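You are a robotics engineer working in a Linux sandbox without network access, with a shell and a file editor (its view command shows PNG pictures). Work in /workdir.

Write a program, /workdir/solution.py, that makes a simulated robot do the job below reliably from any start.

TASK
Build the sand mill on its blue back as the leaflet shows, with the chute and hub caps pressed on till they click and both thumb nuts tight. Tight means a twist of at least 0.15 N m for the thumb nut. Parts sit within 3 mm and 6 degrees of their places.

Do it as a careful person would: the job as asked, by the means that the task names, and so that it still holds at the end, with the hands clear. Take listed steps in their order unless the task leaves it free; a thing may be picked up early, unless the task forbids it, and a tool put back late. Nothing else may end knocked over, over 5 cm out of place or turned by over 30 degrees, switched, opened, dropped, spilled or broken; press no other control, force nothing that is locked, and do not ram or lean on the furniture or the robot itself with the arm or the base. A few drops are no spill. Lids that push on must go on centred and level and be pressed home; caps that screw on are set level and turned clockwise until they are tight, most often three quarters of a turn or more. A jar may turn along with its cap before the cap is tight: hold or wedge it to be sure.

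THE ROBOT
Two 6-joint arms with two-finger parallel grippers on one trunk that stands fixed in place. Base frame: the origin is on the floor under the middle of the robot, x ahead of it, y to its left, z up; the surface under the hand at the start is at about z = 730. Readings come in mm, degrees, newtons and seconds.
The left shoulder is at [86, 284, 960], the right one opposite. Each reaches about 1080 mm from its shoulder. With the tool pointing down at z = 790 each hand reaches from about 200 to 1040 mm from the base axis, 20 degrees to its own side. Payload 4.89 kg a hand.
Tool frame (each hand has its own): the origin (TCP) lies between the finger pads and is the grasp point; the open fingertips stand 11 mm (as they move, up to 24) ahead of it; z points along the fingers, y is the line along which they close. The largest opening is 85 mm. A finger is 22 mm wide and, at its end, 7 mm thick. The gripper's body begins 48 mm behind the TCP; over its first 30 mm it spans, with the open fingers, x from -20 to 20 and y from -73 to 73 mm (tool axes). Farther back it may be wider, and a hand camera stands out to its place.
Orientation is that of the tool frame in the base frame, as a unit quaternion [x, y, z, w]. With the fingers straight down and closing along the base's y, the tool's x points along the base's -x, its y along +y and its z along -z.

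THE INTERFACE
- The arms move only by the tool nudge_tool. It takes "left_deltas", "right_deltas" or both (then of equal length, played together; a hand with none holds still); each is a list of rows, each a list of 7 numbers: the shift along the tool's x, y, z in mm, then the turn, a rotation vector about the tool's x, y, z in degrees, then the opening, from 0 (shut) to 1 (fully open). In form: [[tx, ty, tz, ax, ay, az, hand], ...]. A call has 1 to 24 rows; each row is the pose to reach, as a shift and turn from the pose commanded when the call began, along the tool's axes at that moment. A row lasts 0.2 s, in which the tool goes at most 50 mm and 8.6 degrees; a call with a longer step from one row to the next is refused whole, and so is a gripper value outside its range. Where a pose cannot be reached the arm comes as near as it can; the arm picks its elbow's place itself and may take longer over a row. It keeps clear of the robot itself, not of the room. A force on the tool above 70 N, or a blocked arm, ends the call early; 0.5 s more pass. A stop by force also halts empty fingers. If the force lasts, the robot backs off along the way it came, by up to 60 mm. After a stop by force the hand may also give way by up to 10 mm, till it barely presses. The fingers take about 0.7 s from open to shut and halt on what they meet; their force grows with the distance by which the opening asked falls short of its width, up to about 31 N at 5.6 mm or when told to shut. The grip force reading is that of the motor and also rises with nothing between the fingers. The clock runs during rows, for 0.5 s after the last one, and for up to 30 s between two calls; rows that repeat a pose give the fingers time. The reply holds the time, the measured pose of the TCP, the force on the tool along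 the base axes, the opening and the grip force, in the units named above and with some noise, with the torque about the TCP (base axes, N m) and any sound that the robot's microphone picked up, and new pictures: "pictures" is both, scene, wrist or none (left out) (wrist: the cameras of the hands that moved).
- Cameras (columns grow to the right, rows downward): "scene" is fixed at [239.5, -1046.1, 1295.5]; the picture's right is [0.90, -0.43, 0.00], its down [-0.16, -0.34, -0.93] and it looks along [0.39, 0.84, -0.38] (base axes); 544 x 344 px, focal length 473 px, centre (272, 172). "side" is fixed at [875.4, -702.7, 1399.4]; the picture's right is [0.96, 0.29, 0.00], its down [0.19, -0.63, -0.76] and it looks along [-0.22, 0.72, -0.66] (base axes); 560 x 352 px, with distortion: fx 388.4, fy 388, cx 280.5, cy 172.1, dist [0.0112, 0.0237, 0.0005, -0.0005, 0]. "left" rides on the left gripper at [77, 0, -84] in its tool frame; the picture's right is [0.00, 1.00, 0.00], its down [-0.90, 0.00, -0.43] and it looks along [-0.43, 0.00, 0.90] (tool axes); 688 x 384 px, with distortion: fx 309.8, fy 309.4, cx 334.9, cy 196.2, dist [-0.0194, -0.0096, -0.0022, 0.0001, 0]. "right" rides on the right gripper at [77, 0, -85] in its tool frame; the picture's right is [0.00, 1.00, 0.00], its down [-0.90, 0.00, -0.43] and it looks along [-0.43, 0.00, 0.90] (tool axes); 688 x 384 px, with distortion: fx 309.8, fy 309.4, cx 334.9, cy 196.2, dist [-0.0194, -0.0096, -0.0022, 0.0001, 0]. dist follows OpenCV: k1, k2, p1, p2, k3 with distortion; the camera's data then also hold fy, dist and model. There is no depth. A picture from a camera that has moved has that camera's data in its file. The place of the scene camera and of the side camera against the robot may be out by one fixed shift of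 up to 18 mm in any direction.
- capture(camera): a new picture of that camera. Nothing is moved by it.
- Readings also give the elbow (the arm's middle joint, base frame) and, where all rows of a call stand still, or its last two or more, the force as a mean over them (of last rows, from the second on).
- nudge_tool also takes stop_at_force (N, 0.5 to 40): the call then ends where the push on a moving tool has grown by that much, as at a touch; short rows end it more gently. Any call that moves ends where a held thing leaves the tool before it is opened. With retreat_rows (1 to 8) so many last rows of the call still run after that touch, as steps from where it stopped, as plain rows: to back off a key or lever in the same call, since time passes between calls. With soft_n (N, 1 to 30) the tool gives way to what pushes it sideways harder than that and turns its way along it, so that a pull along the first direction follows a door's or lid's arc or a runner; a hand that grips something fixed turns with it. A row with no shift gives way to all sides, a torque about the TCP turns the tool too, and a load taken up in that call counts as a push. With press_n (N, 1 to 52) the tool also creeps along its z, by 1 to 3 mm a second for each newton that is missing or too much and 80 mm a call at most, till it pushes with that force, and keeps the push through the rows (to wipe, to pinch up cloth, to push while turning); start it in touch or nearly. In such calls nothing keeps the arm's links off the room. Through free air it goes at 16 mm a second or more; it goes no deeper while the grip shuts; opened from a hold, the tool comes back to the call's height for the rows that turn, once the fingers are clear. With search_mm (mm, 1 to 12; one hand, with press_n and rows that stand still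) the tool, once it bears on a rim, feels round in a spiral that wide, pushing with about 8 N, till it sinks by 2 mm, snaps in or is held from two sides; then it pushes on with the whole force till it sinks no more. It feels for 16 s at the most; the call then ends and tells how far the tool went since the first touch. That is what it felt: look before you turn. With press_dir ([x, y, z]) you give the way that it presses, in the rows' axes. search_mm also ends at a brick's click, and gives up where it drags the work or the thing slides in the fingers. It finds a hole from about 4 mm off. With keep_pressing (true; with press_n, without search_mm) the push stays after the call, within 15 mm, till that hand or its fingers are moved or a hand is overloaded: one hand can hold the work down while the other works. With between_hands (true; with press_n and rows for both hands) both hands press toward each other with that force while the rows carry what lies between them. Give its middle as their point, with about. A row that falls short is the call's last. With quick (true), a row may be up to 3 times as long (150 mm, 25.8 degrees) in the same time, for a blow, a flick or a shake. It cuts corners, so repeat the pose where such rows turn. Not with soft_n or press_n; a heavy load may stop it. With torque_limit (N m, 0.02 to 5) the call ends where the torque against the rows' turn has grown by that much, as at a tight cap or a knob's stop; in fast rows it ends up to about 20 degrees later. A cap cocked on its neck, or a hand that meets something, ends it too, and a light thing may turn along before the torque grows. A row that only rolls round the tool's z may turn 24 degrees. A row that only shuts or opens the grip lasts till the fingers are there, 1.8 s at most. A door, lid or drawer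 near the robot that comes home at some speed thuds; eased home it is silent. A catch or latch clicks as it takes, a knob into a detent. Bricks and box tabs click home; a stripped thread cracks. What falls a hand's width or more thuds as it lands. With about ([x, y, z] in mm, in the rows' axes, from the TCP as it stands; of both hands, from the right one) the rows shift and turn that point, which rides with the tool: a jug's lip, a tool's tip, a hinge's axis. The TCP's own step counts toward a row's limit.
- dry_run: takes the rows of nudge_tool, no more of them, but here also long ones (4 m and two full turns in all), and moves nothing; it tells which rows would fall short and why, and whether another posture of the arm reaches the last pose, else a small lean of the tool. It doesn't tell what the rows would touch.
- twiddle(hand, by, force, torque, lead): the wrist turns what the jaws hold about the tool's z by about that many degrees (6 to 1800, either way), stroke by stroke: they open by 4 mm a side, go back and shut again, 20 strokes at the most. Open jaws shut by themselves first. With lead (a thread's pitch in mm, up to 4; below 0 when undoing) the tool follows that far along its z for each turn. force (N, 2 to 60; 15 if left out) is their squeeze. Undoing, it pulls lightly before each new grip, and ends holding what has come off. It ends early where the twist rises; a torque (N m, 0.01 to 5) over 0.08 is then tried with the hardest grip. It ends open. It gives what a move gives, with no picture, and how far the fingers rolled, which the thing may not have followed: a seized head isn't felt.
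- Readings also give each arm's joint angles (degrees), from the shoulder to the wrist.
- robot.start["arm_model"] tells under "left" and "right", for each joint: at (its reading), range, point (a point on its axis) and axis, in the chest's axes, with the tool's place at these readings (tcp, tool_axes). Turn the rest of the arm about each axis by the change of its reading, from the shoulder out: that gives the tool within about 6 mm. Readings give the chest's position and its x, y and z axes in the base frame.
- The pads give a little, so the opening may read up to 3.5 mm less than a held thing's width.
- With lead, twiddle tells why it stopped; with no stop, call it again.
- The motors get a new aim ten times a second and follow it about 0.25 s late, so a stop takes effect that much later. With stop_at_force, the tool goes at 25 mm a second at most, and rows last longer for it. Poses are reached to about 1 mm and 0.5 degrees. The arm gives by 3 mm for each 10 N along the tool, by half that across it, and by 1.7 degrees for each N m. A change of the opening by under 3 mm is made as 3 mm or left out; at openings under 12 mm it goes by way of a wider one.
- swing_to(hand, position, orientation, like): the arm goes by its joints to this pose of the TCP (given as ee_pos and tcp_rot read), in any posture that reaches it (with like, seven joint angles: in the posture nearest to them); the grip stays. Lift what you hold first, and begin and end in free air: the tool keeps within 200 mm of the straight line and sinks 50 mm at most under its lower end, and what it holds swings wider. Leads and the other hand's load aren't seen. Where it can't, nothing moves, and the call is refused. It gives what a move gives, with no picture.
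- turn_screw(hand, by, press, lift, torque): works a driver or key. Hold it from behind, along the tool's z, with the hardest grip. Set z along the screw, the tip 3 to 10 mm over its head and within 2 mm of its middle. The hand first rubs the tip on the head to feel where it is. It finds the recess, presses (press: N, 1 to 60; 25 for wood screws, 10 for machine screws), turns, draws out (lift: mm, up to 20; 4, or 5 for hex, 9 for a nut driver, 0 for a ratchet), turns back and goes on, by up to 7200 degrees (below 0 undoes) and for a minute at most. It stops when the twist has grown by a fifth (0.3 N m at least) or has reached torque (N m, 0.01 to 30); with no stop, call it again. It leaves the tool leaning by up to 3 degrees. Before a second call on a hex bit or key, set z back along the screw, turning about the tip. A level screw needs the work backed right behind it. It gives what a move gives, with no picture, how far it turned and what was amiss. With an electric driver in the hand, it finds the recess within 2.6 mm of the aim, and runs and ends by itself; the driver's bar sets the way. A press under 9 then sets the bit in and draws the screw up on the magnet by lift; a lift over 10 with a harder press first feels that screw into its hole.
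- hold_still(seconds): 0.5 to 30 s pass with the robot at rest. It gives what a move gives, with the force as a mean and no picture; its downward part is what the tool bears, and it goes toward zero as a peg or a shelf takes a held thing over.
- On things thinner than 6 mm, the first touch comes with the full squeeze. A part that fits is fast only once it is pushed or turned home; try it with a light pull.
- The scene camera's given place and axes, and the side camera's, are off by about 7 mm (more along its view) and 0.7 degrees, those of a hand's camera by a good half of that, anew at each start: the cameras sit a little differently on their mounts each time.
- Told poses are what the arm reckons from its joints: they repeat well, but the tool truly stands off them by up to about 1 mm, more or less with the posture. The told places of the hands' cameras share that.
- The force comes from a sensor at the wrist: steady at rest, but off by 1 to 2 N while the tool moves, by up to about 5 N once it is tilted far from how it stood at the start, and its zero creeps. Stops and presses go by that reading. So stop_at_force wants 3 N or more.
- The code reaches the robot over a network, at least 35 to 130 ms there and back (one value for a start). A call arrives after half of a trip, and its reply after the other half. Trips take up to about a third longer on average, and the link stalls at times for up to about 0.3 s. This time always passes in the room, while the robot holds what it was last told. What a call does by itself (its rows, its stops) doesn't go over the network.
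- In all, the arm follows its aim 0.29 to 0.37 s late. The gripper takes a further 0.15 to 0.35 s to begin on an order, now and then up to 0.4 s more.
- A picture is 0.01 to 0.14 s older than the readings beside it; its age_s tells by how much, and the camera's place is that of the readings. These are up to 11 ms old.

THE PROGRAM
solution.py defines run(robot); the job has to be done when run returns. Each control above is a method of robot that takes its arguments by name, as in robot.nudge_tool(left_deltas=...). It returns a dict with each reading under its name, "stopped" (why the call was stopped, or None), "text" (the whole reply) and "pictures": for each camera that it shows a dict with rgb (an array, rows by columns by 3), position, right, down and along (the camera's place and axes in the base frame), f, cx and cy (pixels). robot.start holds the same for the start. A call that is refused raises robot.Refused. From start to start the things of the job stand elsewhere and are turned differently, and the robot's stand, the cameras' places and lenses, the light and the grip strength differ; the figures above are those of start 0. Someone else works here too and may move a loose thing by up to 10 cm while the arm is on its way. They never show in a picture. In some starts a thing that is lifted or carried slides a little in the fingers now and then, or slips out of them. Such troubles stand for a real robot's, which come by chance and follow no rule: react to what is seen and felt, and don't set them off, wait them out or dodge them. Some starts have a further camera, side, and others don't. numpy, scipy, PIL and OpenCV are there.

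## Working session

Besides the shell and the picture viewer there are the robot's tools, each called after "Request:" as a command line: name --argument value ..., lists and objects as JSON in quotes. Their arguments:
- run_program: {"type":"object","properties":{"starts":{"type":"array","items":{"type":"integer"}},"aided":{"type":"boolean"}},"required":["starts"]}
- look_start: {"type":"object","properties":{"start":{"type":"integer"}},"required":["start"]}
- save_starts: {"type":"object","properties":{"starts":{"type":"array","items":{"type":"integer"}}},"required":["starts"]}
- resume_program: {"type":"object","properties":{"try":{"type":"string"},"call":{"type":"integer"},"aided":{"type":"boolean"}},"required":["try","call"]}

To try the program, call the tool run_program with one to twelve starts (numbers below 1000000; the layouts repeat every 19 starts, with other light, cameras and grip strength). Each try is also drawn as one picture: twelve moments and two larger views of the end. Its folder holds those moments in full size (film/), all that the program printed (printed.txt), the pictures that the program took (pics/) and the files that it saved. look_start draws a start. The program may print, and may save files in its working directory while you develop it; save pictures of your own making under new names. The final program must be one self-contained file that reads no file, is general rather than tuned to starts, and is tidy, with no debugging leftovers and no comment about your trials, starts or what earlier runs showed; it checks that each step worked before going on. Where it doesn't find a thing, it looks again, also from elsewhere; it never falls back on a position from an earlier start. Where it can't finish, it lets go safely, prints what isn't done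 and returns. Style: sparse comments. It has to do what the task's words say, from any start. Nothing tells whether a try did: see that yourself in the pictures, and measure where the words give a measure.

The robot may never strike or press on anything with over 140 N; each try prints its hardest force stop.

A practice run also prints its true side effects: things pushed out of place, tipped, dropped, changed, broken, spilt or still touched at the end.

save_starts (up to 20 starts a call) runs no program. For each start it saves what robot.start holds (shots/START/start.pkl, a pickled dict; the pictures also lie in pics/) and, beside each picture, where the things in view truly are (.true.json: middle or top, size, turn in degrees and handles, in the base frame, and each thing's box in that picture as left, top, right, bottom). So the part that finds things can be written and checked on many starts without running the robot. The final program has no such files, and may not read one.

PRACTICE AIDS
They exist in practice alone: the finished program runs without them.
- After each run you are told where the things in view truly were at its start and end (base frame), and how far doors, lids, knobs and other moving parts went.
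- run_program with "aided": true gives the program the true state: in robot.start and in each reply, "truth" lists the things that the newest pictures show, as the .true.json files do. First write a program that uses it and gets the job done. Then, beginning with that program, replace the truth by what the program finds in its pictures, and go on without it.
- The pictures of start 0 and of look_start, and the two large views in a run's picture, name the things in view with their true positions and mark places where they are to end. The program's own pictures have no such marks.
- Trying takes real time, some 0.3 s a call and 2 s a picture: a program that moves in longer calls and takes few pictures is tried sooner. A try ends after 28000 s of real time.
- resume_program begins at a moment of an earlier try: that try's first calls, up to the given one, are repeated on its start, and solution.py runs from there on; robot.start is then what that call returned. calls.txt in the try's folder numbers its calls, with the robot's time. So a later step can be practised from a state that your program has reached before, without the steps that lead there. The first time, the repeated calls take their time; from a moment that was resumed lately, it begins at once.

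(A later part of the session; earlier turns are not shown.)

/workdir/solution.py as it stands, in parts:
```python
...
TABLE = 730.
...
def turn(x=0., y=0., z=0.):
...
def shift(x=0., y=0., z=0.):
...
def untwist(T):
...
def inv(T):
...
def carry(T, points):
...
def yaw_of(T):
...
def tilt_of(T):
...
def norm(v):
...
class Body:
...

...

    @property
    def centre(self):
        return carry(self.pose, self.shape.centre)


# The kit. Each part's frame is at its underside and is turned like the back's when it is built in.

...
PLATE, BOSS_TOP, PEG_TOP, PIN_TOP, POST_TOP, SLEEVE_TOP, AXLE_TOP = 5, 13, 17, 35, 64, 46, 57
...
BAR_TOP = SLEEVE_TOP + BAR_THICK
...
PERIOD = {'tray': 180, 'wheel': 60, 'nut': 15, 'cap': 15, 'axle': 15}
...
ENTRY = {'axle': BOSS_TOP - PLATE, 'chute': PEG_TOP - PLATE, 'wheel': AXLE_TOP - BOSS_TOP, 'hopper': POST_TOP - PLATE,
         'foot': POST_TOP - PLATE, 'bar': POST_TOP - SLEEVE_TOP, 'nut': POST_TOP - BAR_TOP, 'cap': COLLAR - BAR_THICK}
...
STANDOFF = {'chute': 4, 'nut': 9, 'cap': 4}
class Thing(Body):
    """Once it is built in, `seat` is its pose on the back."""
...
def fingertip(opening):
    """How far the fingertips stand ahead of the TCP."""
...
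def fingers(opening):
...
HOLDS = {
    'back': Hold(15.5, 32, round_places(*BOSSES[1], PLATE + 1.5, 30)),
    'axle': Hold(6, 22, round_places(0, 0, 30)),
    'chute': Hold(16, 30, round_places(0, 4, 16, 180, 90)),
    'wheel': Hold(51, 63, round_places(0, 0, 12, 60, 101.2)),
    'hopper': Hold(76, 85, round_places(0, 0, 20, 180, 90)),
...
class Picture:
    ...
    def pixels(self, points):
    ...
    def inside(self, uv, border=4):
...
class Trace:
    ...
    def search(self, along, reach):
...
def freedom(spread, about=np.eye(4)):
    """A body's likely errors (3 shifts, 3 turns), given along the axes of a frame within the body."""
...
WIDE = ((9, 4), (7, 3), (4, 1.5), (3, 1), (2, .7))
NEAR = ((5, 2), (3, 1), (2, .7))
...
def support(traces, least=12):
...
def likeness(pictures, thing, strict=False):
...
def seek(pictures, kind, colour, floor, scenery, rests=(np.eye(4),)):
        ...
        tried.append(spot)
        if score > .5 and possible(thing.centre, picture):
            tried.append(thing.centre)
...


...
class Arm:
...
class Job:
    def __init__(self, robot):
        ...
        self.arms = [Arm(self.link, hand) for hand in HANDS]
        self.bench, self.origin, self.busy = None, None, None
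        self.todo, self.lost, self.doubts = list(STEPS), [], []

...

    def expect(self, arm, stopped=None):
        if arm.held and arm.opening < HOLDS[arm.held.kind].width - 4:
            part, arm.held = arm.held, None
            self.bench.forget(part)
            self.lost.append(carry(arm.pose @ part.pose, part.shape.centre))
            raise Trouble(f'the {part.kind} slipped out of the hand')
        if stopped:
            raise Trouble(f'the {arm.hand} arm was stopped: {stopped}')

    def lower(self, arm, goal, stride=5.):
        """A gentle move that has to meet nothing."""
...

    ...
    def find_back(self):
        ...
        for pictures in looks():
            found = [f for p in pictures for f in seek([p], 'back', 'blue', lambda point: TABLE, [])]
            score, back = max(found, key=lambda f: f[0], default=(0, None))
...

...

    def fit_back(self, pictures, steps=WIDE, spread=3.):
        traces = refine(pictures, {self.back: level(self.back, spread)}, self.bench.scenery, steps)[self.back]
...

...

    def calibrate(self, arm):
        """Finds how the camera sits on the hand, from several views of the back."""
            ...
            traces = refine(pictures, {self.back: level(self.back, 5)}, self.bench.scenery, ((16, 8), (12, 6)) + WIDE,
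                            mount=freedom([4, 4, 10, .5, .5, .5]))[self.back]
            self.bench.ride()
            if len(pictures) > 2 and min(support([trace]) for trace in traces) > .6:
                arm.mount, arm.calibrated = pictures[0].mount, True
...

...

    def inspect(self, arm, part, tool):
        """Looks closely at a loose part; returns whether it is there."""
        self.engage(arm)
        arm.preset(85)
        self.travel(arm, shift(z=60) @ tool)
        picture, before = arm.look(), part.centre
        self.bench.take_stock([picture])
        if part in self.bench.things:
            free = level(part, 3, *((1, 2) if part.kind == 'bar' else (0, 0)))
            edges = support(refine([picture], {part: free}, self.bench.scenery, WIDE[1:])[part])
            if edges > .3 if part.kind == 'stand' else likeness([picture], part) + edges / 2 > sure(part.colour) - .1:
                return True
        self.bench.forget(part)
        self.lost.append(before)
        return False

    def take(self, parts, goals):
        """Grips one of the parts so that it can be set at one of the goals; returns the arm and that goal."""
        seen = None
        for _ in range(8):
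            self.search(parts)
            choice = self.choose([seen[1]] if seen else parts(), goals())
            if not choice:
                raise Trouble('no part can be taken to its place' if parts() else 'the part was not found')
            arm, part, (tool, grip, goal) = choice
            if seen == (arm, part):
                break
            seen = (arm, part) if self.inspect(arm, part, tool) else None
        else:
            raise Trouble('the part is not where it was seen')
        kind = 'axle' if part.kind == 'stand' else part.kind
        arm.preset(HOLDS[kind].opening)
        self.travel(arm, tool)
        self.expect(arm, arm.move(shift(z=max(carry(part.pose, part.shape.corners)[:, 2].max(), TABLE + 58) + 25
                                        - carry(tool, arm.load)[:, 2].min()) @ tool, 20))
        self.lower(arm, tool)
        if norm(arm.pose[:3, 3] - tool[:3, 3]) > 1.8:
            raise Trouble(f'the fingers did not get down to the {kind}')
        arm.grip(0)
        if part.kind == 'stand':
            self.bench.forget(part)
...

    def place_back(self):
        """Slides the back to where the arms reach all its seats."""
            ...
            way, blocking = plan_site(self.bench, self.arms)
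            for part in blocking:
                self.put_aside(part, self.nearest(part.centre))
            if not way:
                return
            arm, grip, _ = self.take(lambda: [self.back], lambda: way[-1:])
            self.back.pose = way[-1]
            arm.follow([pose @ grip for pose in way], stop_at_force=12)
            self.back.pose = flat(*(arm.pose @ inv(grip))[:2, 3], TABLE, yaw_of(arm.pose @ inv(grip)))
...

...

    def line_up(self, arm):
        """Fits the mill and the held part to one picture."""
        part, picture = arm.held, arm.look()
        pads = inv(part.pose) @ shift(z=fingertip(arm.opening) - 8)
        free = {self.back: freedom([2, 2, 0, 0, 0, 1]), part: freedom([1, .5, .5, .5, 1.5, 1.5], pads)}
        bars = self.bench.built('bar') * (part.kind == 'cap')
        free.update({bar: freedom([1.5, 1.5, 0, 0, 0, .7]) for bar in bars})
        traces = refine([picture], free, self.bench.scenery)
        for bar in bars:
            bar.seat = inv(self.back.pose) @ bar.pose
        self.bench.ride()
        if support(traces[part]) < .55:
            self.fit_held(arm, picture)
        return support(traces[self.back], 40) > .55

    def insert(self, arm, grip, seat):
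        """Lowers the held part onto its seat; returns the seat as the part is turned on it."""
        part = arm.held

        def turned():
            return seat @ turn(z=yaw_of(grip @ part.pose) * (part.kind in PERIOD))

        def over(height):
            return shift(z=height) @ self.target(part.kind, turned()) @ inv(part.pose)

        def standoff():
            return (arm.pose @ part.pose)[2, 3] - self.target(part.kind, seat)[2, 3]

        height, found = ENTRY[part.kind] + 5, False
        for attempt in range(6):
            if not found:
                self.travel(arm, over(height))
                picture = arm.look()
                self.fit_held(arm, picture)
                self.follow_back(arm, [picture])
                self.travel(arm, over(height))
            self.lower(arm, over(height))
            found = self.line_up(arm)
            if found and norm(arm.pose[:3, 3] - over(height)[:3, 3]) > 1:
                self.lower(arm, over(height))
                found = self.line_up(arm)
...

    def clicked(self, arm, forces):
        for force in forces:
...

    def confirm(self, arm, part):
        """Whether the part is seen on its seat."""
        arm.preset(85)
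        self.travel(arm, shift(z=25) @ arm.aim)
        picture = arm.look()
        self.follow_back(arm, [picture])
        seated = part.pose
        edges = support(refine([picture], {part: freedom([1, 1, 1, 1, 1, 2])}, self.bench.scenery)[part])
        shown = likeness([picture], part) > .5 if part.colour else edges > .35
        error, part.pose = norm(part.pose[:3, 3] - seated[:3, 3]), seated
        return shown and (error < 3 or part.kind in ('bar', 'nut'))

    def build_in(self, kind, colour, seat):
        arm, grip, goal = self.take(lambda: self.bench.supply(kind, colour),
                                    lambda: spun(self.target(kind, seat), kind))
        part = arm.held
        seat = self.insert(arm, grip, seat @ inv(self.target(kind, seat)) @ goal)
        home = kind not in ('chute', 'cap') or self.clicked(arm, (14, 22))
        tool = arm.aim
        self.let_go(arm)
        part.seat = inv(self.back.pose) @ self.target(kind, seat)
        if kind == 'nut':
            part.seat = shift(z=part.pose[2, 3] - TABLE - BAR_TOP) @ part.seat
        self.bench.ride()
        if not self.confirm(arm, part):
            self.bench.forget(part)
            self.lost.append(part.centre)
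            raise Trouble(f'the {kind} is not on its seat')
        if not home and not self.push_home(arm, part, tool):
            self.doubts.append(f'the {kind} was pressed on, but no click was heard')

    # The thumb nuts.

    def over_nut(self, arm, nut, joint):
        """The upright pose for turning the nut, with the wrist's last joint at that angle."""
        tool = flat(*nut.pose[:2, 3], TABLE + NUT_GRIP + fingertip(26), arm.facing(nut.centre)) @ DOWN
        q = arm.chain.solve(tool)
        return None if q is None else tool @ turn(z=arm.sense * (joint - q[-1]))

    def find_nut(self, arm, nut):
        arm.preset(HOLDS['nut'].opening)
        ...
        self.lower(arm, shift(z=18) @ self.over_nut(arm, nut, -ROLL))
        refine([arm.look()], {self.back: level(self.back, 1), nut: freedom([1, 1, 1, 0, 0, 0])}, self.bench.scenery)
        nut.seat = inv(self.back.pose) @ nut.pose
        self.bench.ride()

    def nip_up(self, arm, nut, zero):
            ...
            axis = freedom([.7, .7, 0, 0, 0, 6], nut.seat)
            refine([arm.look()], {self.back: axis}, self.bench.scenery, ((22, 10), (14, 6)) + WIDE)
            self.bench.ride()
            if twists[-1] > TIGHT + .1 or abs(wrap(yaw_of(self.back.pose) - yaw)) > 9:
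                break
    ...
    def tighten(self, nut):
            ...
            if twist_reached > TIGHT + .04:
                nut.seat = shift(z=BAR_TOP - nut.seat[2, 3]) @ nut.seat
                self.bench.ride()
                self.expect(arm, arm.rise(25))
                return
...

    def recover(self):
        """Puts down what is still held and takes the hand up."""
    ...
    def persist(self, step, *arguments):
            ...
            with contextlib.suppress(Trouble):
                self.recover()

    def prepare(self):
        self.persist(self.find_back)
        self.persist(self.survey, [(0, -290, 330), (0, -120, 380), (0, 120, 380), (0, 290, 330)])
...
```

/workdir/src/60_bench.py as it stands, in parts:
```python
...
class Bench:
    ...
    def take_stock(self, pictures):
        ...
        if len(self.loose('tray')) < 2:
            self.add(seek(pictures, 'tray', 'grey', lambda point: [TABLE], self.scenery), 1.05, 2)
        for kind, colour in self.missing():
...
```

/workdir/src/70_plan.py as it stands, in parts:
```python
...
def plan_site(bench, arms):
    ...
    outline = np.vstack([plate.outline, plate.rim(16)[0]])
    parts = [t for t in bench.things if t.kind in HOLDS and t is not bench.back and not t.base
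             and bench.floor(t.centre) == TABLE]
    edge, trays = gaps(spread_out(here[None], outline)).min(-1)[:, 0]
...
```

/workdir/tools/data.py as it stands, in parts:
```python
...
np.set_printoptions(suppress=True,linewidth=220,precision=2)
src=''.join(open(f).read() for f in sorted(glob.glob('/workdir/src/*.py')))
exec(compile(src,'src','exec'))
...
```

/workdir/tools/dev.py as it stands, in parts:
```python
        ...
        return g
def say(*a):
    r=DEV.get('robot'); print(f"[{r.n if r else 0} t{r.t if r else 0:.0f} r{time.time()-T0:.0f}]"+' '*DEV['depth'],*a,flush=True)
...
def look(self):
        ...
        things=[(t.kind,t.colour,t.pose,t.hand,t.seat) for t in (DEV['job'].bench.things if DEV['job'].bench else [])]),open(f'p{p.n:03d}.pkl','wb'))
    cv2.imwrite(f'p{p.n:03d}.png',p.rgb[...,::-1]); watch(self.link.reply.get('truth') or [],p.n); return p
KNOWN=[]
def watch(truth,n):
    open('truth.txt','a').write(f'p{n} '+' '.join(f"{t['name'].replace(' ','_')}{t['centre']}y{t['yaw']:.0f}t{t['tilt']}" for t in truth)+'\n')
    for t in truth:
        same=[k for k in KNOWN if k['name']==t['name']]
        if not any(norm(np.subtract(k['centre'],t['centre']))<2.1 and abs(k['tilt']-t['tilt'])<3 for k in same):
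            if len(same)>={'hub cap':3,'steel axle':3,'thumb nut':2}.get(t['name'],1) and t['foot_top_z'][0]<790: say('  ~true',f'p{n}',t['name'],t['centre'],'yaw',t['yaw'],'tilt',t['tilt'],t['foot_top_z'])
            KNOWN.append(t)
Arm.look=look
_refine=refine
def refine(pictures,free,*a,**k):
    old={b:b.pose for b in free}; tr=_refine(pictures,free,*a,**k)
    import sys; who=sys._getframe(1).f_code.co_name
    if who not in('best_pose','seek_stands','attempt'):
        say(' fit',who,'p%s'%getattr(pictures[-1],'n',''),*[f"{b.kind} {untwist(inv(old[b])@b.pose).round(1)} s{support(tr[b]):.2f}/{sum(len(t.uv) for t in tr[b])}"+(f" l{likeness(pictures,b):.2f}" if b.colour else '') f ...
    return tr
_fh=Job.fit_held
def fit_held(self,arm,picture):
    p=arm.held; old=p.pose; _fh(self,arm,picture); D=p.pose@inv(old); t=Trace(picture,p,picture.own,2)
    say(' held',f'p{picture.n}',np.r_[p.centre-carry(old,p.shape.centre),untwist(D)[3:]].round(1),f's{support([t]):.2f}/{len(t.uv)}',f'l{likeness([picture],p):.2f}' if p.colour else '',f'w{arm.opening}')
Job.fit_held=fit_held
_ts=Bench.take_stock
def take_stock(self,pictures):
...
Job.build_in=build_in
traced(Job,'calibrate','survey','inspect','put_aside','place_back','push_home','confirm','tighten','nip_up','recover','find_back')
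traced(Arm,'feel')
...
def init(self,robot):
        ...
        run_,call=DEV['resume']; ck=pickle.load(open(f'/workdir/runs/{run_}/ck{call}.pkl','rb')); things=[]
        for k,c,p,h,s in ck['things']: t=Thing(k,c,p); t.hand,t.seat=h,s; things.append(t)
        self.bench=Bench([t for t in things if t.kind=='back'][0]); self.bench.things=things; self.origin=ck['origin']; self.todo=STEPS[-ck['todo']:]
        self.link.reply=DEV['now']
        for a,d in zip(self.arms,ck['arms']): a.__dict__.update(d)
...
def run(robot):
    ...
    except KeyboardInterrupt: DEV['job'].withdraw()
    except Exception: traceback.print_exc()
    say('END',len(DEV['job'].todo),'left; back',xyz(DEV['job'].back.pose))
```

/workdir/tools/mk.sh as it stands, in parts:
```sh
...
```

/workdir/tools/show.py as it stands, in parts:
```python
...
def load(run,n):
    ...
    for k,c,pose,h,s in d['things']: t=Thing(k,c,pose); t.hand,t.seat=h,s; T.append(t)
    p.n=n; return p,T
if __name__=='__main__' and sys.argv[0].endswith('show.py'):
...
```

```bash
cd /workdir && cat > tools/ed.py <<'E'
def sub(f,a,b,n=1):
    s=open(f).read(); assert s.count(a)>=1,(f,a); open(f,'w').write(s.replace(a,b) if n==0 else s.replace(a,b,n))
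def between(f,a,b,new):
    s=open(f).read(); i=s.index(a); j=s.index(b,i) if b else len(s); open(f,'w').write(s[:i]+new+s[j:])
G,P,F,S,A,B,L,J=['/workdir/src/'+n+'.py' for n in '10_geom 20_parts 30_fit 35_find 50_arm 60_bench 70_plan 80_job'.split()]
E
python3 - <<'E'
exec(open('/workdir/tools/ed.py').read())
sub(S,"        if score > .5 and possible(thing.centre, picture):","        if score > .5 and possible(thing.centre, picture) and picture.inside(picture.pixels(thing.centre)):")
sub(B,"self.scenery), 1.05, 2)","self.scenery), 1, 2)")
sub(J,"lambda point: TABLE, [])]","lambda point: [TABLE], [])]")
between(J,'    def expect(self','    def lower(','''    def expect(self, arm, stopped=None):
        if arm.held and arm.opening < HOLDS[arm.held.kind].width - 4:
            part, arm.held = arm.held, None
            self.bench.forget(part)
            self.lost.append(carry(arm.pose @ part.pose, part.shape.centre))
            raise Trouble(f'the {part.kind} slipped out of the hand')
        if stopped:
            raise Trouble(f'the {arm.hand} arm was stopped: {stopped}')

''')
between(J,'    def fit_back(self','    def calibrate(','''    def fit_back(self, pictures):
        return support(self.bench.fit_mill(pictures, {self.back: level(self.back)}, WIDE)['mill'], 60)

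    def follow_back(self, arm, pictures):
        """Brings the back's pose up to date, and looks for it farther round if it has been moved."""
        back, last = self.back, self.back.pose
        if pictures and self.fit_back(pictures) > .65:
            return
        poses = [shift(x, y) @ last @ turn(z=yaw) for x in range(-120, 121, 30) for y in range(-120, 121, 30)
                 for yaw in (range(-45, 46, 15) if self.bench.built('axle') or arm.calibrated else (0, 180))]
        for distance, heading in ((280, 0), (380, 0), (320, 60), (320, -60)):
            pictures, back.pose = self.view(arm, last[:3, 3], distance, heading), last
            if not pictures:
                continue
            if arm.calibrated and self.fit_back(pictures) > .7:
                return
            if best_pose(pictures, back, [last] + poses, self.bench.scenery) > .7 and self.fit_back(pictures) > .55:
                return
        back.pose = last
        raise Trouble('the blue back is not to be seen')

''')
sub(J,'''                            mount=freedom([4, 4, 10, .5, .5, .5]))[self.back]
            self.bench.ride()
''','''                            mount=freedom([4, 4, 10, .5, .5, .5]))[self.back]
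''')
between(J,'    def inspect(self','    def place_back(','''    def inspect(self, arm, part, tool):
        """Looks at a loose part from above; returns whether it is there."""
        self.engage(arm)
        arm.preset(85)
        self.travel(arm, shift(z=60) @ tool)
        picture, before = arm.look(), part.centre
        self.bench.take_stock([picture])
        if part in self.bench.things and self.bench.shows(picture, part):
            return True
        if part is self.back:
            self.follow_back(arm, [])
        else:
            self.bench.forget(part)
            self.lost.append(before)
        return False

    def reach_for(self, arm, part, tool, opening):
        """Brings the open fingers down round the part, unless a last look shows that it has moved."""
        self.engage(arm)
        arm.preset(opening)
        self.travel(arm, tool)
        top, planned = carry(part.pose, part.shape.corners)[:, 2].max(), part.pose
        self.lower(arm, shift(z=max(top + 12 - carry(tool, arm.load)[:, 2].min(), 15)) @ tool)
        if not self.bench.shows(arm.look(), part):
            part.pose = planned
            return False
        moved = untwist(inv(planned) @ part.pose)
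        if norm(moved[:3]) > 3 or norm(moved[3:]) > 3 and part.kind in ('wheel', *HOLDS.keys() - PERIOD):
            return False
        tool = shift(*part.centre - carry(planned, part.shape.centre)) @ tool
        self.lower(arm, tool)
        return norm(arm.pose[:3, 3] - tool[:3, 3]) < 1.8

    def take(self, parts, goals, relay=True):
        """Grips one of the parts so that it can be set at one of the goals; returns the arm, grip and goal."""
        for _ in range(8):
            self.search(parts)
            if not parts():
                raise Trouble('the part was not found')
            choice = self.choose(parts(), goals())
            if choice:
                arm, part, (tool, _, _) = choice
                if not self.inspect(arm, part, tool):
                    continue
                choice = self.choose([part], goals())
            if not choice:
                if not relay:
                    raise Trouble('the part cannot be gripped where it lies')
                self.make_way(parts()[0], goals()[0])
                continue
            arm, part, (tool, grip, goal) = choice
            kind = 'axle' if part.kind == 'stand' else part.kind
            if self.reach_for(arm, part, tool, HOLDS[kind].opening):
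                self.grasp(arm, part, kind, grip)
                return arm, grip, goal
        raise Trouble('the part is not where it was seen')

    def grasp(self, arm, part, kind, grip):
        arm.grip(0)
        if part.kind == 'stand':
            self.bench.forget(part)
            self.bench.things.append(Thing('socket', None, part.pose))
            part = Thing('axle', None, part.pose)
            self.bench.things += [part] * arm.holds(kind)
        if not arm.holds(kind):
            arm.grip(HOLDS[kind].opening)
            raise Trouble(f'the {kind} was not gripped')
        if part is not self.back:
            part.home, part.pose, part.hand, arm.held = part.pose, inv(grip), arm.hand, part
            self.expect(arm, arm.rise(20, 8))

    def fit_held(self, arm, picture):
        """Finds how the part lies between the fingers."""
        part, start = arm.held, arm.held.pose
        pads = shift(z=fingertip(arm.opening) - 8)

        def fit(poses, spread, steps):
            edges = best_fit([picture], part, poses, freedom(spread, inv(start) @ pads), [], steps)
            return edges, part.pose
        if part.kind == 'wheel':
            edges, pose = fit([start @ turn(z=yaw) for yaw in range(-24, 25, 8)], [1, .5, .7, .7, 1.5, 3], NEAR)
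        elif part.kind in PERIOD:
            edges, pose = fit([start], [1, .5, .7, .7, 1.5, 1.5], NEAR)
        else:
            edges, pose = fit([start], [1.5, 1, 1.5, 2.5, 2.5, 2], WIDE)
        if edges < (.5 if part.kind == 'axle' else .7):
            slid = [shift(x, 0, z) @ pads @ turn(y=angle) @ inv(pads) @ start
                    for x, z, angle in itertools.product((0, -4, 4), (0, 4, -4, 8), (0, -10, 10))]
            other = fit(slid, [2, .5, 2, .7, 5, 2], NEAR)
            edges, pose = other if other[0] > edges + .15 else (edges, pose)
        part.pose = pose
        return edges

    def let_go(self, arm):
        part, arm.held = arm.held, None
        arm.ease()
        part.pose, part.hand = arm.pose @ part.pose, None
        arm.grip(HOLDS[part.kind].opening)
        self.expect(arm, arm.rise(25))

    def set_down(self, arm, goal):
        self.travel(arm, goal @ inv(arm.held.pose))
        self.fit_held(arm, arm.look())
        tool = goal @ inv(arm.held.pose)
        self.travel(arm, tool)
        arm.move(shift(z=-1) @ tool, 5, stop_at_force=4)
        self.expect(arm)
        self.let_go(arm)

    def put_aside(self, part, towards, avoid=np.zeros((0, 3))):
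        goals = free_spots(self.bench, part, towards, avoid)
        if not goals:
            raise Trouble(f'there is no room for the {part.kind}')
        arm, _, goal = self.take(lambda: [part] * (part in self.bench.things), lambda: goals, relay=False)
        self.set_down(arm, goal)

    def make_way(self, part, goal):
        """Moves a part that cannot go straight to its goal to a handier spot, or else a neighbour that hems it in."""
        skin = carry(part.pose, part.shape.skin)
        gaps = {t: cKDTree(skin).query(carry(t.pose, t.shape.skin))[0].min() for t in self.bench.movable}
        for thing in sorted((t for t in gaps if gaps[t] < 45), key=gaps.get):
            arm = self.nearest(goal[:3, 3] if thing is part else thing.centre)
            goals = free_spots(self.bench, thing, arm, skin)
            if goals and self.choose([thing], goals):
                return self.put_aside(thing, arm, skin)
        raise Trouble(f'the {part.kind} cannot be taken to its place')

''')
sub(J,'''            for part in blocking:
                self.put_aside(part, self.nearest(part.centre))
''','''            for part in blocking:
                swept = np.vstack([carry(pose, self.back.shape.skin) for pose in way[::2] + way[-1:]])
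                self.put_aside(part, self.nearest(part.centre), swept)
''')
sub(J,"arm, grip, _ = self.take(lambda: [self.back], lambda: way[-1:])\n            self.back.pose = way[-1]\n","arm, grip, _ = self.take(lambda: [self.back], lambda: way[-1:], relay=False)\n")
between(J,'    def line_up(self','    def clicked(','''    def line_up(self, arm):
        """Fits the mill and the held part to one picture; returns whether both are seen."""
        part, picture, last = arm.held, arm.look(), self.back.pose
        pads = inv(part.pose) @ shift(z=fingertip(arm.opening) - 8)
        free = {self.back: freedom([2, 2, 0, 0, 0, 1]), part: freedom([1, .5, .5, .5, 1.5, 1.5], pads)}
        traces = self.bench.fit_mill([picture], free)
        if support(traces[part]) < (.5 if part.kind == 'axle' else .65):
            self.fit_held(arm, picture)
        if support(traces['mill'], 40) > .6:
            return True
        self.back.pose = last
        return self.fit_back([picture]) > .65

    def insert(self, arm, seat):
        """Lowers the held part onto its seat; returns the seat as the part is turned on it."""
        part = arm.held
        seat, tool = seat, self.target(part.kind, seat) @ inv(part.pose)

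        def turned():
            return seat @ turn(z=yaw_of(inv(self.target(part.kind, seat)) @ tool @ part.pose) * (part.kind in PERIOD))

        def over(height):
            return shift(z=height) @ self.target(part.kind, turned()) @ inv(part.pose)

        def standoff():
            return (arm.pose @ part.pose)[2, 3] - self.target(part.kind, seat)[2, 3]

        def seated():
            self.expect(arm)
            if self.line_up(arm):
                error = inv(self.target(part.kind, seat)) @ arm.pose @ part.pose
                return norm(error[:2, 3]) < 2.5 and standoff() < STANDOFF.get(part.kind, 3) and tilt_of(error) < 6

        entry, found = ENTRY[part.kind], False
        for attempt in range(6):
            if not found:
                self.travel(arm, over(entry + 5))
                picture = arm.look()
                self.fit_held(arm, picture)
                self.follow_back(arm, [picture])
                self.travel(arm, over(entry + 5))
            self.lower(arm, over(entry + 5))
            found = self.line_up(arm)
            if found and norm(arm.pose[:3, 3] - over(entry + 5)[:3, 3]) > 1:
                self.lower(arm, over(entry + 5))
                found = self.line_up(arm)
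            if not found:
                continue
            self.link.heard = ''
            self.expect(arm, arm.move(over(entry + 3)))
            heights = np.r_[np.arange(entry + 1, max(entry - 14, -3), -2), np.arange(entry - 16, -3, -4), -3]
            arm.follow([over(height) for height in heights], stop_at_force=5)
            if seated():
                return turned()
            if attempt % 2:
                arm.feel()
                arm.move(shift(z=-3 - standoff()) @ arm.aim, 3, stop_at_force=5)
                if seated():
                    return turned()
            self.expect(arm, arm.rise(entry + 5 - standoff(), 5))
        raise Trouble(f'the {part.kind} did not go onto its seat')

''')
between(J,'    def confirm(self','    # The thumb nuts.','''    def confirm(self, arm, part):
        """Whether the part is seen on its seat, from one side or another."""
        arm.preset(85)
        for heading in (None, 70, -70):
            if heading:
                pictures = self.view(arm, part.centre, 150, heading)
            else:
                self.travel(arm, shift(z=25) @ arm.aim)
                pictures = [arm.look()]
            if not pictures:
                continue
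            self.follow_back(arm, pictures)
            seated = self.back.pose @ part.seat
            poses = spun(seated, part.kind, 8)[:8] if part.kind == 'wheel' else [part.pose]
            edges = best_fit(pictures, part, poses, freedom([1, 1, 1, 1, 1, 2]), self.bench.scenery)
            error = inv(seated) @ part.pose
            if edges > .6 and norm(error[:2, 3]) < 2.5 and error[2, 3] < 2.5:
                if part.kind in ('wheel', 'bar'):
                    part.seat = part.local
                return True
        return False

    def build_in(self, kind, colour, seat):
        arm = next((arm for arm in self.arms if arm.held), None)
        if not arm:
            arm, _, goal = self.take(lambda: self.bench.supply(kind, colour),
                                     lambda: spun(self.target(kind, seat), kind))
            self.goal = seat @ inv(self.target(kind, seat)) @ goal
        part = arm.held
        seat = self.insert(arm, self.goal)
        home = kind not in ('chute', 'cap') or self.clicked(arm, (14, 22))
        tool = arm.aim
        self.let_go(arm)
        seat = inv(self.back.pose) @ self.target(kind, seat)
        self.bench.seat(part, shift(z=part.pose[2, 3] - TABLE - BAR_TOP) @ seat if kind == 'nut' else seat)
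        if not self.confirm(arm, part):
            self.bench.forget(part)
            self.lost.append(part.centre)
            raise Trouble(f'the {kind} is not on its seat')
        if not home and not self.push_home(arm, part, tool):
            self.doubts.append(f'the {kind} was pressed on, but no click was heard')

''')
sub(J,"self.bench, self.origin, self.busy = None, None, None","self.bench = self.origin = self.busy = self.goal = None")
sub(J,'''        refine([arm.look()], {self.back: level(self.back, 1), nut: freedom([1, 1, 1, 0, 0, 0])}, self.bench.scenery)
        nut.seat = inv(self.back.pose) @ nut.pose
        self.bench.ride()
''','''        self.bench.fit_mill([arm.look()], {self.back: level(self.back, 1)})
        nut.seat = shift(z=nut.local[2, 3] - nut.seat[2, 3]) @ nut.seat
''')
sub(J,'''            refine([arm.look()], {self.back: axis}, self.bench.scenery, ((22, 10), (14, 6)) + WIDE)
            self.bench.ride()
''','''            self.bench.fit_mill([arm.look()], {self.back: axis}, ((22, 10), (14, 6)) + WIDE)
''')
sub(J,'''                nut.seat = shift(z=BAR_TOP - nut.seat[2, 3]) @ nut.seat
                self.bench.ride()
''','''                self.bench.seat(nut, shift(z=BAR_TOP - nut.seat[2, 3]) @ nut.seat)
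                self.bench.seat(self.bench.built('bar')[0], shift(z=SLEEVE_TOP))
''')
between(J,'    def recover(self','    def prepare(','''    def recover(self, put_back):
        """Takes the hands up, after putting back what is held if that is asked for."""
        for arm in self.arms:
            arm.ease()
            self.travel(arm, arm.aim)
            if arm.held and put_back:
                self.set_down(arm, arm.held.home)

    def persist(self, step, *arguments):
        for attempt in itertools.count(1):
            try:
                return step(*arguments)
            except (Trouble, self.link.robot.Refused) as trouble:
                if attempt == 6:
                    raise
                print(f'Trying again: {trouble}.')
            keep = step == self.build_in and any(
                arm.held and arm.held.kind == arguments[0] and (attempt % 2 or arm.held.kind == 'axle')
                for arm in self.arms)
            with contextlib.suppress(Trouble):
                self.recover(not keep)

''')
sub(J,'''        self.recover()
        for arm in self.arms:
            arm.preset(85)
''','''        self.recover(True)
        for arm in self.arms:
            arm.preset(85)
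''')
sub(J,"        seat, tool = seat, self.target","        tool = self.target")
sub(B,'''    @property
    def scenery(self):''','''    @property
    def movable(self):
        return [t for t in self.things if t.kind in HOLDS and t is not self.back and not t.base and not t.hand]

    @property
    def scenery(self):''')
sub(L,'''[t for t in bench.things if t.kind in HOLDS and t is not bench.back and not t.base
             and bench.floor(t.centre) == TABLE]''','[t for t in bench.movable if bench.floor(t.centre) == TABLE]')

D='/workdir/tools/dev.py'
between(D,'def say(','def xyz','''LOG=open('dev.txt','w')
def say(*a):
    r=DEV.get('robot'); print(f"[{r.n if r else 0} t{r.t if r else 0:.0f} r{time.time()-T0:.0f}]"+' '*DEV['depth'],*a,flush=True,file=LOG)
_print=print
def print(*a,**k):
    if 'file' not in k: say('PRINT',*a); a=[str(x)[:110] for x in a]
    _print(*a,**k)
''')
between(D,'KNOWN=[]','Arm.look=look','''KNOWN=[]
def watch(truth,n,arm):
    open('truth.txt','a').write(f'p{n} '+' '.join(f"{t['name'].replace(' ','_')}{t['centre']}y{t.get('yaw',0):.0f}t{t.get('tilt')}".replace(', ',',') for t in truth)+'\\n')
    for t in truth:
        if 'centre' not in t: continue
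        t.setdefault('tilt',0); t.setdefault('yaw',0)
        if arm.held and arm.held.kind in t['name']+(' wheel' if 'paddle' in t['name'] else '') and norm(t['centre']-arm.pose[:3,3])<45 and t.get('foot_top_z',[0])[0]>733:
            say('  ~inhand',f'p{n}',t['name'],carry(inv(arm.pose),t['centre']).round(1),'tilt',t['tilt'],'believed',arm.held.centre.round(1),f'{tilt_of(arm.pose@arm.held.pose):.0f}'); continue
        same=[k for k in KNOWN if k['name']==t['name']]
        if not any(norm(np.subtract(k['centre'],t['centre']))<2.1 and abs(k['tilt']-t['tilt'])<3 for k in same):
            if len(same)>={'hub cap':3,'steel axle':3,'thumb nut':2}.get(t['name'],1): say('  ~true',f'p{n}',t['name'],t['centre'],'yaw',t['yaw'],'tilt',t['tilt'],t.get('foot_top_z'))
            KNOWN.append(t)
''')
sub(D,"watch(self.link.reply.get('truth') or [],p.n)","watch(self.link.reply.get('truth') or [],p.n,self)")
sub(D,"if who not in('best_pose','seek_stands','attempt'):","if who=='fit_mill': who=sys._getframe(2).f_code.co_name\n    if who not in('best_pose','best_fit'):")
sub(D,'''f"{b.kind} {untwist(inv(old[b])@b.pose).round(1)} s{support(tr[b]):.2f}/{sum(len(t.uv) for t in tr[b])}"+(f" l{likeness(pictures,b):.2f}" if b.colour else '') for b in free])''',
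 '''(f"{b.kind} {untwist(inv(old[b])@b.pose).round(1)}" if not b.base else b.kind)+f" s{support(tr[b]):.2f}/{sum(len(t.uv) for t in tr[b])}" for b in free])''')
sub(D,"_fh=Job.fit_held","""_bf=best_fit
def best_fit(pictures,thing,*a):
    import sys; who=sys._getframe(1).f_code.co_name; old=thing.pose; e=_bf(pictures,thing,*a)
    if who!='fit': say(' fit',who,f'p{pictures[-1].n}',thing.kind,untwist(inv(old)@thing.pose).round(1),f's{e:.2f}',f'l{likeness(pictures,thing):.2f}' if thing.colour else '',f'seat error {untwist(inv(thing.seat)@thing.local).round(1)}' if thing.base else '')
    return e
_fh=Job.fit_held""")
sub(D,"_fh(self,arm,picture); D=","e=_fh(self,arm,picture); D=")
sub(D,"f'w{arm.opening}')\n","f'w{arm.opening}')\n    return e\n")
sub(D,"t=Thing(k,c,p); t.hand,t.seat=h,s; things.append(t)\n","t=Thing(k,c,p); t.hand,t.seat=h,s; things.append(t)\n")
sub(D,"self.link.reply=DEV['now']","[self.bench.seat(t,t.seat) for t in things if t.seat is not None]; self.link.reply=DEV['now']")
sub(D,"'nip_up','recover','find_back')","'nip_up','recover','find_back','make_way','reach_for')")
sub(D,"    except Exception: traceback.print_exc()\n    say('END',len(DEV['job'].todo),'left; back',xyz(DEV['job'].back.pose))","    except Exception: say(traceback.format_exc()); print('EXC',traceback.format_exc()[-100:])\n    print('END',len(DEV['job'].todo),'left; t',round(robot.t),'real',round(time.time()-T0))")
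sub('/workdir/tools/show.py',"    p.n=n; return p,T","    back=[t for t in T if t.kind=='back']\n    for t in T:\n        if t.seat is not None: pose=t.pose; t.base=back[0]; t.pose=pose\n    p.n=n; return p,T")
E
grep -n "ride()" src/*.py; tools/mk.sh tools/dev.py; python3 -m pyflakes solution.py 2>/dev/null | head; cat > /tmp/t1.py <<'E'
exec(open('/workdir/tools/data.py').read()); exec(open('/workdir/tools/show.py').read())
import time
run='015_start38'
for n in range(60,72):
    p,T=load(run,n); back=[t for t in T if t.kind=='back'][0]; b=Bench(back); b.things=T; t0=time.time(); o=back.pose
    tr=b.fit_mill([p],{back:level(back)},WIDE)
    print(n,[t.kind for t in T if t.hand],np.r_[back.pose[:2,3],yaw_of(back.pose)].round(1),untwist(inv(o)@back.pose).round(1),f"{support(tr['mill'],60):.2f} {time.time()-t0:.1f}s",*[f'{k.kind} {support(v):.2f}' for k,v in tr.items() if k!='mill'])
E
python3 /tmp/t1.py; grep -o "^p6[0-9] \|sand_mill_back[^ ]* [^ ]* [^ ]*" runs/015_start38/truth.txt | tail -12
```

```text
60 [] [721.9 -12.2 -93. ] [0.6 0.8 0.  0.  0.  0.1] 0.94 0.2s back 1.00 chute 0.87 hopper 0.94 axle 0.60 axle 0.83 axle 0.67
61 [] [721.9 -12.2 -93. ] [0. 0. 0. 0. 0. 0.] 0.00 0.0s back 0.00 chute 0.00 hopper 0.00 axle 0.00 axle 0.00 axle 0.00
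62 ['foot'] [721.7 -11.8 -92.8] [-0.3 -0.2  0.   0.   0.   0.1] 0.96 0.2s back 1.00 chute 0.93 hopper 0.97 axle 0.93 axle 0.77 axle 0.53
63 ['foot'] [722.1 -12.4 -93. ] [ 0.6  0.2  0.   0.   0.  -0.2] 0.97 0.2s back 1.00 chute 0.00 hopper 0.99 axle 0.00 axle 0.90 axle 0.30
64 ['foot'] [721.6 -12.3 -92.9] [-0.1 -0.5  0.   0.   0.   0.1] 0.94 0.2s back 0.98 chute 0.89 hopper 0.94 axle 1.00 axle 0.80 axle 0.63
65 [] [722.2 -12.4 -93. ] [ 0.2 -0.2  0.   0.   0.  -0.1] 0.96 0.3s back 0.99 chute 0.91 hopper 0.95 foot 0.98 axle 0.93 axle 0.73 axle 0.70
66 [] [721.8 -11.7 -93. ] [-0.8 -0.7  0.   0.   0.  -0.1] 0.93 0.3s back 0.99 chute 0.89 hopper 0.91 foot 0.96 axle 0.77 axle 0.80 axle 0.57
67 [] [722.7 -12.4 -93. ] [0.7 0.9 0.  0.  0.  0. ] 0.95 0.2s back 0.98 chute 0.00 hopper 0.78 foot 0.96 axle 0.00 axle 0.00 axle 0.77
68 ['bar'] [721.9 -11.7 -93. ] [ 0.   0.1  0.   0.   0.  -0. ] 0.98 0.2s back 1.00 chute 0.00 hopper 0.00 foot 0.98 axle 0.00 axle 0.00 axle 0.50
69 ['bar'] [722.1 -11.9 -93. ] [0.2 0.3 0.  0.  0.  0. ] 0.95 0.3s back 1.00 chute 0.00 hopper 0.99 foot 0.97 axle 0.00 axle 0.71 axle 0.20
70 ['bar'] [721.7 -12.4 -93. ] [ 0.7 -2.2  0.   0.   0.   0. ] 0.94 0.2s back 1.00 chute 0.00 hopper 0.97 foot 0.84 axle 0.00 axle 0.42 axle 0.58
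71 ['bar'] [721.7 -11.9 -93. ] [ 0.3 -0.1  0.   0.   0.   0. ] 0.93 0.3s back 0.98 chute 0.96 hopper 0.91 foot 0.97 axle 0.55 axle 0.00 axle 0.73
sand_mill_back[728.0, 3.0, 762.0]y-94t0
sand_mill_back[728.0, 3.0, 762.0]y-94t0
sand_mill_back[728.0, 3.0, 762.0]y-94t0
sand_mill_back[728.0, 3.0, 762.0]y-94t0
sand_mill_back[728.0, 3.0, 762.0]y-94t0
sand_mill_back[728.0, 3.0, 762.0]y-94t0
sand_mill_back[728.0, 3.0, 762.0]y-94t0
sand_mill_back[728.0, 3.0, 762.0]y-94t0
sand_mill_back[728.0, 3.0, 762.0]y-94t0
sand_mill_back[728.0, 3.0, 762.0]y-94t0
sand_mill_back[728.0, 3.0, 762.0]y-94t0
sand_mill_back[728.0, 3.0, 762.0]y-94t0
```

Request:
run_program --starts '[57,59,61,64]' --aided true

```text
start 57: the program ran to its end; ended at 367 s after 277 calls; force stops 0; side effects: none; picture: runs/016_start57/film.png
truly, at the start (base frame, mm): sand mill back middle [760.0, 83.0, 762.0], turned -91.0 degrees; cross bar middle [748.0, -209.0, 748.0], turned -88.0 degrees; steel axle middle [677.0, 389.0, 760.0], turned -90.0 degrees; red paddle wheel middle [866.0, 279.0, 749.0], turned 28.0 degrees; steel axle middle [677.0, 339.0, 760.0], turned -90.0 degrees; yellow paddle wheel middle [850.0, 390.0, 749.0], turned -73.0 degrees; steel axle middle [677.0, 289.0, 760.0], turned -90.0 degrees; green paddle wheel middle [770.0, 302.0, 749.0], turned -159.0 degrees; sand hopper middle [980.0, -258.0, 750.0], turned -105.0 degrees; mill foot middle [764.0, -327.0, 754.0], turned -88.0 degrees; hub cap middle [770.0, 368.0, 740.0], turned 41.0 degrees; hub cap middle [789.0, 214.0, 740.0], turned 76.0 degrees; hub cap middle [689.0, 257.0, 740.0], turned -56.0 degrees; sand chute middle [702.0, -367.0, 751.0], turned -88.0 degrees; thumb nut middle [699.0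, -279.0, 741.0], turned -121.0 degrees; thumb nut middle [657.0, -358.0, 741.0], turned -88.0 degrees
truly, at the end (base frame, mm): sand mill back middle [723.0, 0.0, 762.0], turned -92.0 degrees; cross bar middle [748.0, -209.0, 748.0], turned -88.0 degrees; steel axle middle [709.0, 15.0, 761.0], turned -122.0 degrees; red paddle wheel middle [866.0, 279.0, 749.0], turned 28.0 degrees; steel axle middle [677.0, 339.0, 760.0], turned -93.0 degrees; yellow paddle wheel middle [850.0, 390.0, 749.0], turned -73.0 degrees; steel axle middle [760.0, -13.0, 761.0], turned -106.0 degrees; green paddle wheel middle [770.0, 302.0, 749.0], turned -159.0 degrees; sand hopper middle [980.0, -258.0, 750.0], turned -105.0 degrees; mill foot middle [764.0, -327.0, 754.0], turned -88.0 degrees; hub cap middle [770.0, 368.0, 740.0], turned 41.0 degrees; hub cap middle [789.0, 214.0, 740.0], turned 76.0 degrees; hub cap middle [689.0, 257.0, 740.0], turned -56.0 degrees; sand chute middle [702.0, -367.0, 751.0], turned -88.0 degrees; thumb nut middle [699.0, -279.0, 741.0], turned -121.0 degrees; thumb nut middle [657.0, -358.0, 741.0], turned -88.0 degrees
Trying again: the axle slipped out of the hand.
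Trying again: the part was not found.
Trying again: the part was not found.
Trying again: the part was not found.
Trying again: the part was not found.
Gave up: the part was not found. Not done: axle, chute, wheel, wheel, wheel, hopper, foot, bar, nut, nut, cap,
END 13 left; t 367 real 424

start 59: the program ran to its end; ended at 448 s after 276 calls; force stops 0; side effects: none; picture: runs/016_start59/film.png
truly, at the start (base frame, mm): sand mill back middle [741.0, 20.0, 762.0], turned 40.0 degrees; cross bar middle [810.0, -195.0, 748.0], turned -95.0 degrees; steel axle middle [666.0, 395.0, 760.0], turned -86.0 degrees; red paddle wheel middle [847.0, 258.0, 749.0], turned -86.0 degrees; steel axle middle [669.0, 345.0, 760.0], turned -86.0 degrees; yellow paddle wheel middle [860.0, 425.0, 749.0], turned 69.0 degrees; steel axle middle [673.0, 295.0, 760.0], turned -86.0 degrees; green paddle wheel middle [758.0, 366.0, 749.0], turned 168.0 degrees; sand hopper middle [880.0, -324.0, 754.0], turned -95.0 degrees; mill foot middle [810.0, -314.0, 754.0], turned -95.0 degrees; hub cap middle [720.0, 436.0, 740.0], turned -113.0 degrees; hub cap middle [706.0, 277.0, 740.0], turned -139.0 degrees; hub cap middle [683.0, 236.0, 740.0], turned -86.0 degrees; sand chute middle [744.0, -345.0, 751.0], turned -95.0 degrees; thumb nut middle [755.0, -279.0, 741.0], turned -128.0 degrees; thumb nut middle [700.0, -330.0, 741.0], turned -95.0 degrees
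truly, at the end (base frame, mm): sand mill back middle [707.0, 42.0, 762.0], turned 34.0 degrees; cross bar middle [810.0, -195.0, 748.0], turned -95.0 degrees; steel axle middle [692.0, -2.0, 738.0], turned -121.0 degrees; red paddle wheel middle [847.0, 258.0, 749.0], turned -86.0 degrees; steel axle middle [730.0, 6.0, 738.0], turned -144.0 degrees; yellow paddle wheel middle [860.0, 425.0, 749.0], turned 69.0 degrees; steel axle middle [693.0, 79.0, 761.0], turned -112.0 degrees; green paddle wheel middle [758.0, 366.0, 749.0], turned 168.0 degrees; sand hopper middle [880.0, -324.0, 754.0], turned -95.0 degrees; mill foot middle [810.0, -314.0, 754.0], turned -95.0 degrees; hub cap middle [720.0, 436.0, 740.0], turned -113.0 degrees; hub cap middle [706.0, 277.0, 740.0], turned -139.0 degrees; hub cap middle [683.0, 236.0, 740.0], turned -86.0 degrees; sand chute middle [744.0, -345.0, 751.0], turned -95.0 degrees; thumb nut middle [755.0, -279.0, 741.0], turned -128.0 degrees; thumb nut middle [700.0, -330.0, 741.0], turned -95.0 degrees
Trying again: the axle did not go onto its seat.
Trying again: the axle is not on its seat.
Trying again: the left arm was stopped: stopped in row 16 (left hand): the force on the tool changed by as muc
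Trying again: the axle did not go onto its seat.
Trying again: the axle is not on its seat.
Gave up: the part was not found. Not done: axle, axle, chute, wheel, wheel, wheel, hopper, foot, bar, nut, nut
END 14 left; t 448 real 558

start 61: the program ran to its end; ended at 1000 s after 564 calls; force stops 0; side effects: none; picture: runs/016_start61/film.png
truly, at the start (base frame, mm): sand mill back middle [823.0, 50.0, 762.0], turned 69.0 degrees; cross bar middle [799.0, -153.0, 748.0], turned -89.0 degrees; steel axle middle [723.0, 441.0, 760.0], turned -90.0 degrees; red paddle wheel middle [985.0, 422.0, 745.0], turned 80.0 degrees; steel axle middle [723.0, 391.0, 760.0], turned -90.0 degrees; yellow paddle wheel middle [896.0, 441.0, 749.0], turned -73.0 degrees; steel axle middle [723.0, 341.0, 760.0], turned -90.0 degrees; green paddle wheel middle [861.0, 339.0, 749.0], turned -90.0 degrees; sand hopper middle [882.0, -274.0, 754.0], turned -89.0 degrees; mill foot middle [812.0, -271.0, 754.0], turned -89.0 degrees; hub cap middle [881.0, 508.0, 736.0], turned 56.0 degrees; hub cap middle [783.0, 220.0, 736.0], turned 68.0 degrees; hub cap middle [739.0, 309.0, 740.0], turned -69.0 degrees; sand chute middle [748.0, -309.0, 751.0], turned -89.0 degrees; thumb nut middle [767.0, -218.0, 741.0], turned 89.0 degrees; thumb nut middle [703.0, -299.0, 741.0], turned -89.0 degrees
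truly, at the end (base frame, mm): sand mill back middle [766.0, 49.0, 762.0], turned 5.0 degrees; cross bar middle [757.0, 40.0, 782.0], turned 5.0 degrees; red paddle wheel middle [774.0, 89.0, 758.0], turned 54.0 degrees; yellow paddle wheel middle [753.0, 35.0, 758.0], turned -175.0 degrees; green paddle wheel middle [783.0, -15.0, 758.0], turned -175.0 degrees; sand hopper middle [758.0, 146.0, 755.0], turned 5.0 degrees; mill foot middle [775.0, -60.0, 755.0], turned 5.0 degrees; hub cap middle [783.0, -15.0, 788.0], turned -64.0 degrees; hub cap middle [753.0, 34.0, 788.0], turned 86.0 degrees; hub cap middle [774.0, 88.0, 788.0], turned -68.0 degrees; sand chute middle [730.0, 82.0, 752.0], turned 4.0 degrees; thumb nut middle [728.0, 134.0, 789.0], turned 16.0 degrees; thumb nut middle [744.0, -59.0, 789.0], turned -103.0 degrees; wheel tray middle [818.0, 366.0, 738.0], turned -90.0 degrees; hopper tray middle [800.0, -225.0, 737.0], turned -89.0 degrees
END 0 left; t 1000 real 2095

start 64: the program ran to its end; ended at 1260 s after 447 calls; force stops 0; side effects: none; picture: runs/016_start64/film.png
truly, at the start (base frame, mm): sand mill back middle [907.0, 136.0, 762.0], turned 101.0 degrees; cross bar middle [864.0, -103.0, 748.0], turned -92.0 degrees; steel axle middle [773.0, 491.0, 760.0], turned -90.0 degrees; red paddle wheel middle [1057.0, 454.0, 745.0], turned -116.0 degrees; steel axle middle [773.0, 441.0, 760.0], turned -90.0 degrees; yellow paddle wheel middle [900.0, 506.0, 749.0], turned 99.0 degrees; steel axle middle [773.0, 391.0, 760.0], turned -90.0 degrees; green paddle wheel middle [908.0, 416.0, 749.0], turned -56.0 degrees; sand hopper middle [949.0, -258.0, 754.0], turned 82.0 degrees; mill foot middle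 [871.0, -222.0, 754.0], turned -92.0 degrees; hub cap middle [830.0, 390.0, 740.0], turned 119.0 degrees; hub cap middle [888.0, 339.0, 740.0], turned -90.0 degrees; hub cap middle [782.0, 249.0, 736.0], turned 99.0 degrees; sand chute middle [806.0, -257.0, 751.0], turned -92.0 degrees; thumb nut middle [820.0, 19.0, 737.0], turned 10.0 degrees; thumb nut middle [761.0, -244.0, 741.0], turned -92.0 degrees
truly, at the end (base frame, mm): sand mill back middle [907.0, 136.0, 762.0], turned 109.0 degrees; cross bar middle [864.0, -103.0, 748.0], turned -92.0 degrees; steel axle middle [965.0, 169.0, 761.0], turned -129.0 degrees; red paddle wheel middle [1057.0, 454.0, 745.0], turned -116.0 degrees; steel axle middle [867.0, 135.0, 761.0], turned -116.0 degrees; yellow paddle wheel middle [900.0, 506.0, 749.0], turned 99.0 degrees; steel axle middle [924.0, 128.0, 761.0], turned -116.0 degrees; green paddle wheel middle [908.0, 416.0, 749.0], turned -56.0 degrees; sand hopper middle [949.0, -258.0, 754.0], turned 82.0 degrees; mill foot middle [871.0, -222.0, 754.0], turned -92.0 degrees; hub cap middle [830.0, 390.0, 740.0], turned 119.0 degrees; hub cap middle [888.0, 339.0, 740.0], turned -90.0 degrees; hub cap middle [782.0, 249.0, 736.0], turned 99.0 degrees; sand chute middle [806.0, -257.0, 751.0], turned -92.0 degrees; thumb nut middle [820.0, 19.0, 737.0], turned 10.0 degrees; thumb nut middle [761.0, -244.0, 741.0], turned -92.0 degrees
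Trying again: the part is not where it was seen.
Trying again: the part is not where it was seen.
Trying again: the part is not where it was seen.
Trying again: the part is not where it was seen.
Trying again: the part is not where it was seen.
Gave up: the part is not where it was seen. Not done: chute, wheel, wheel, wheel, hopper, foot, bar, nut, nut,
END 12 left; t 1260 real 1919
```

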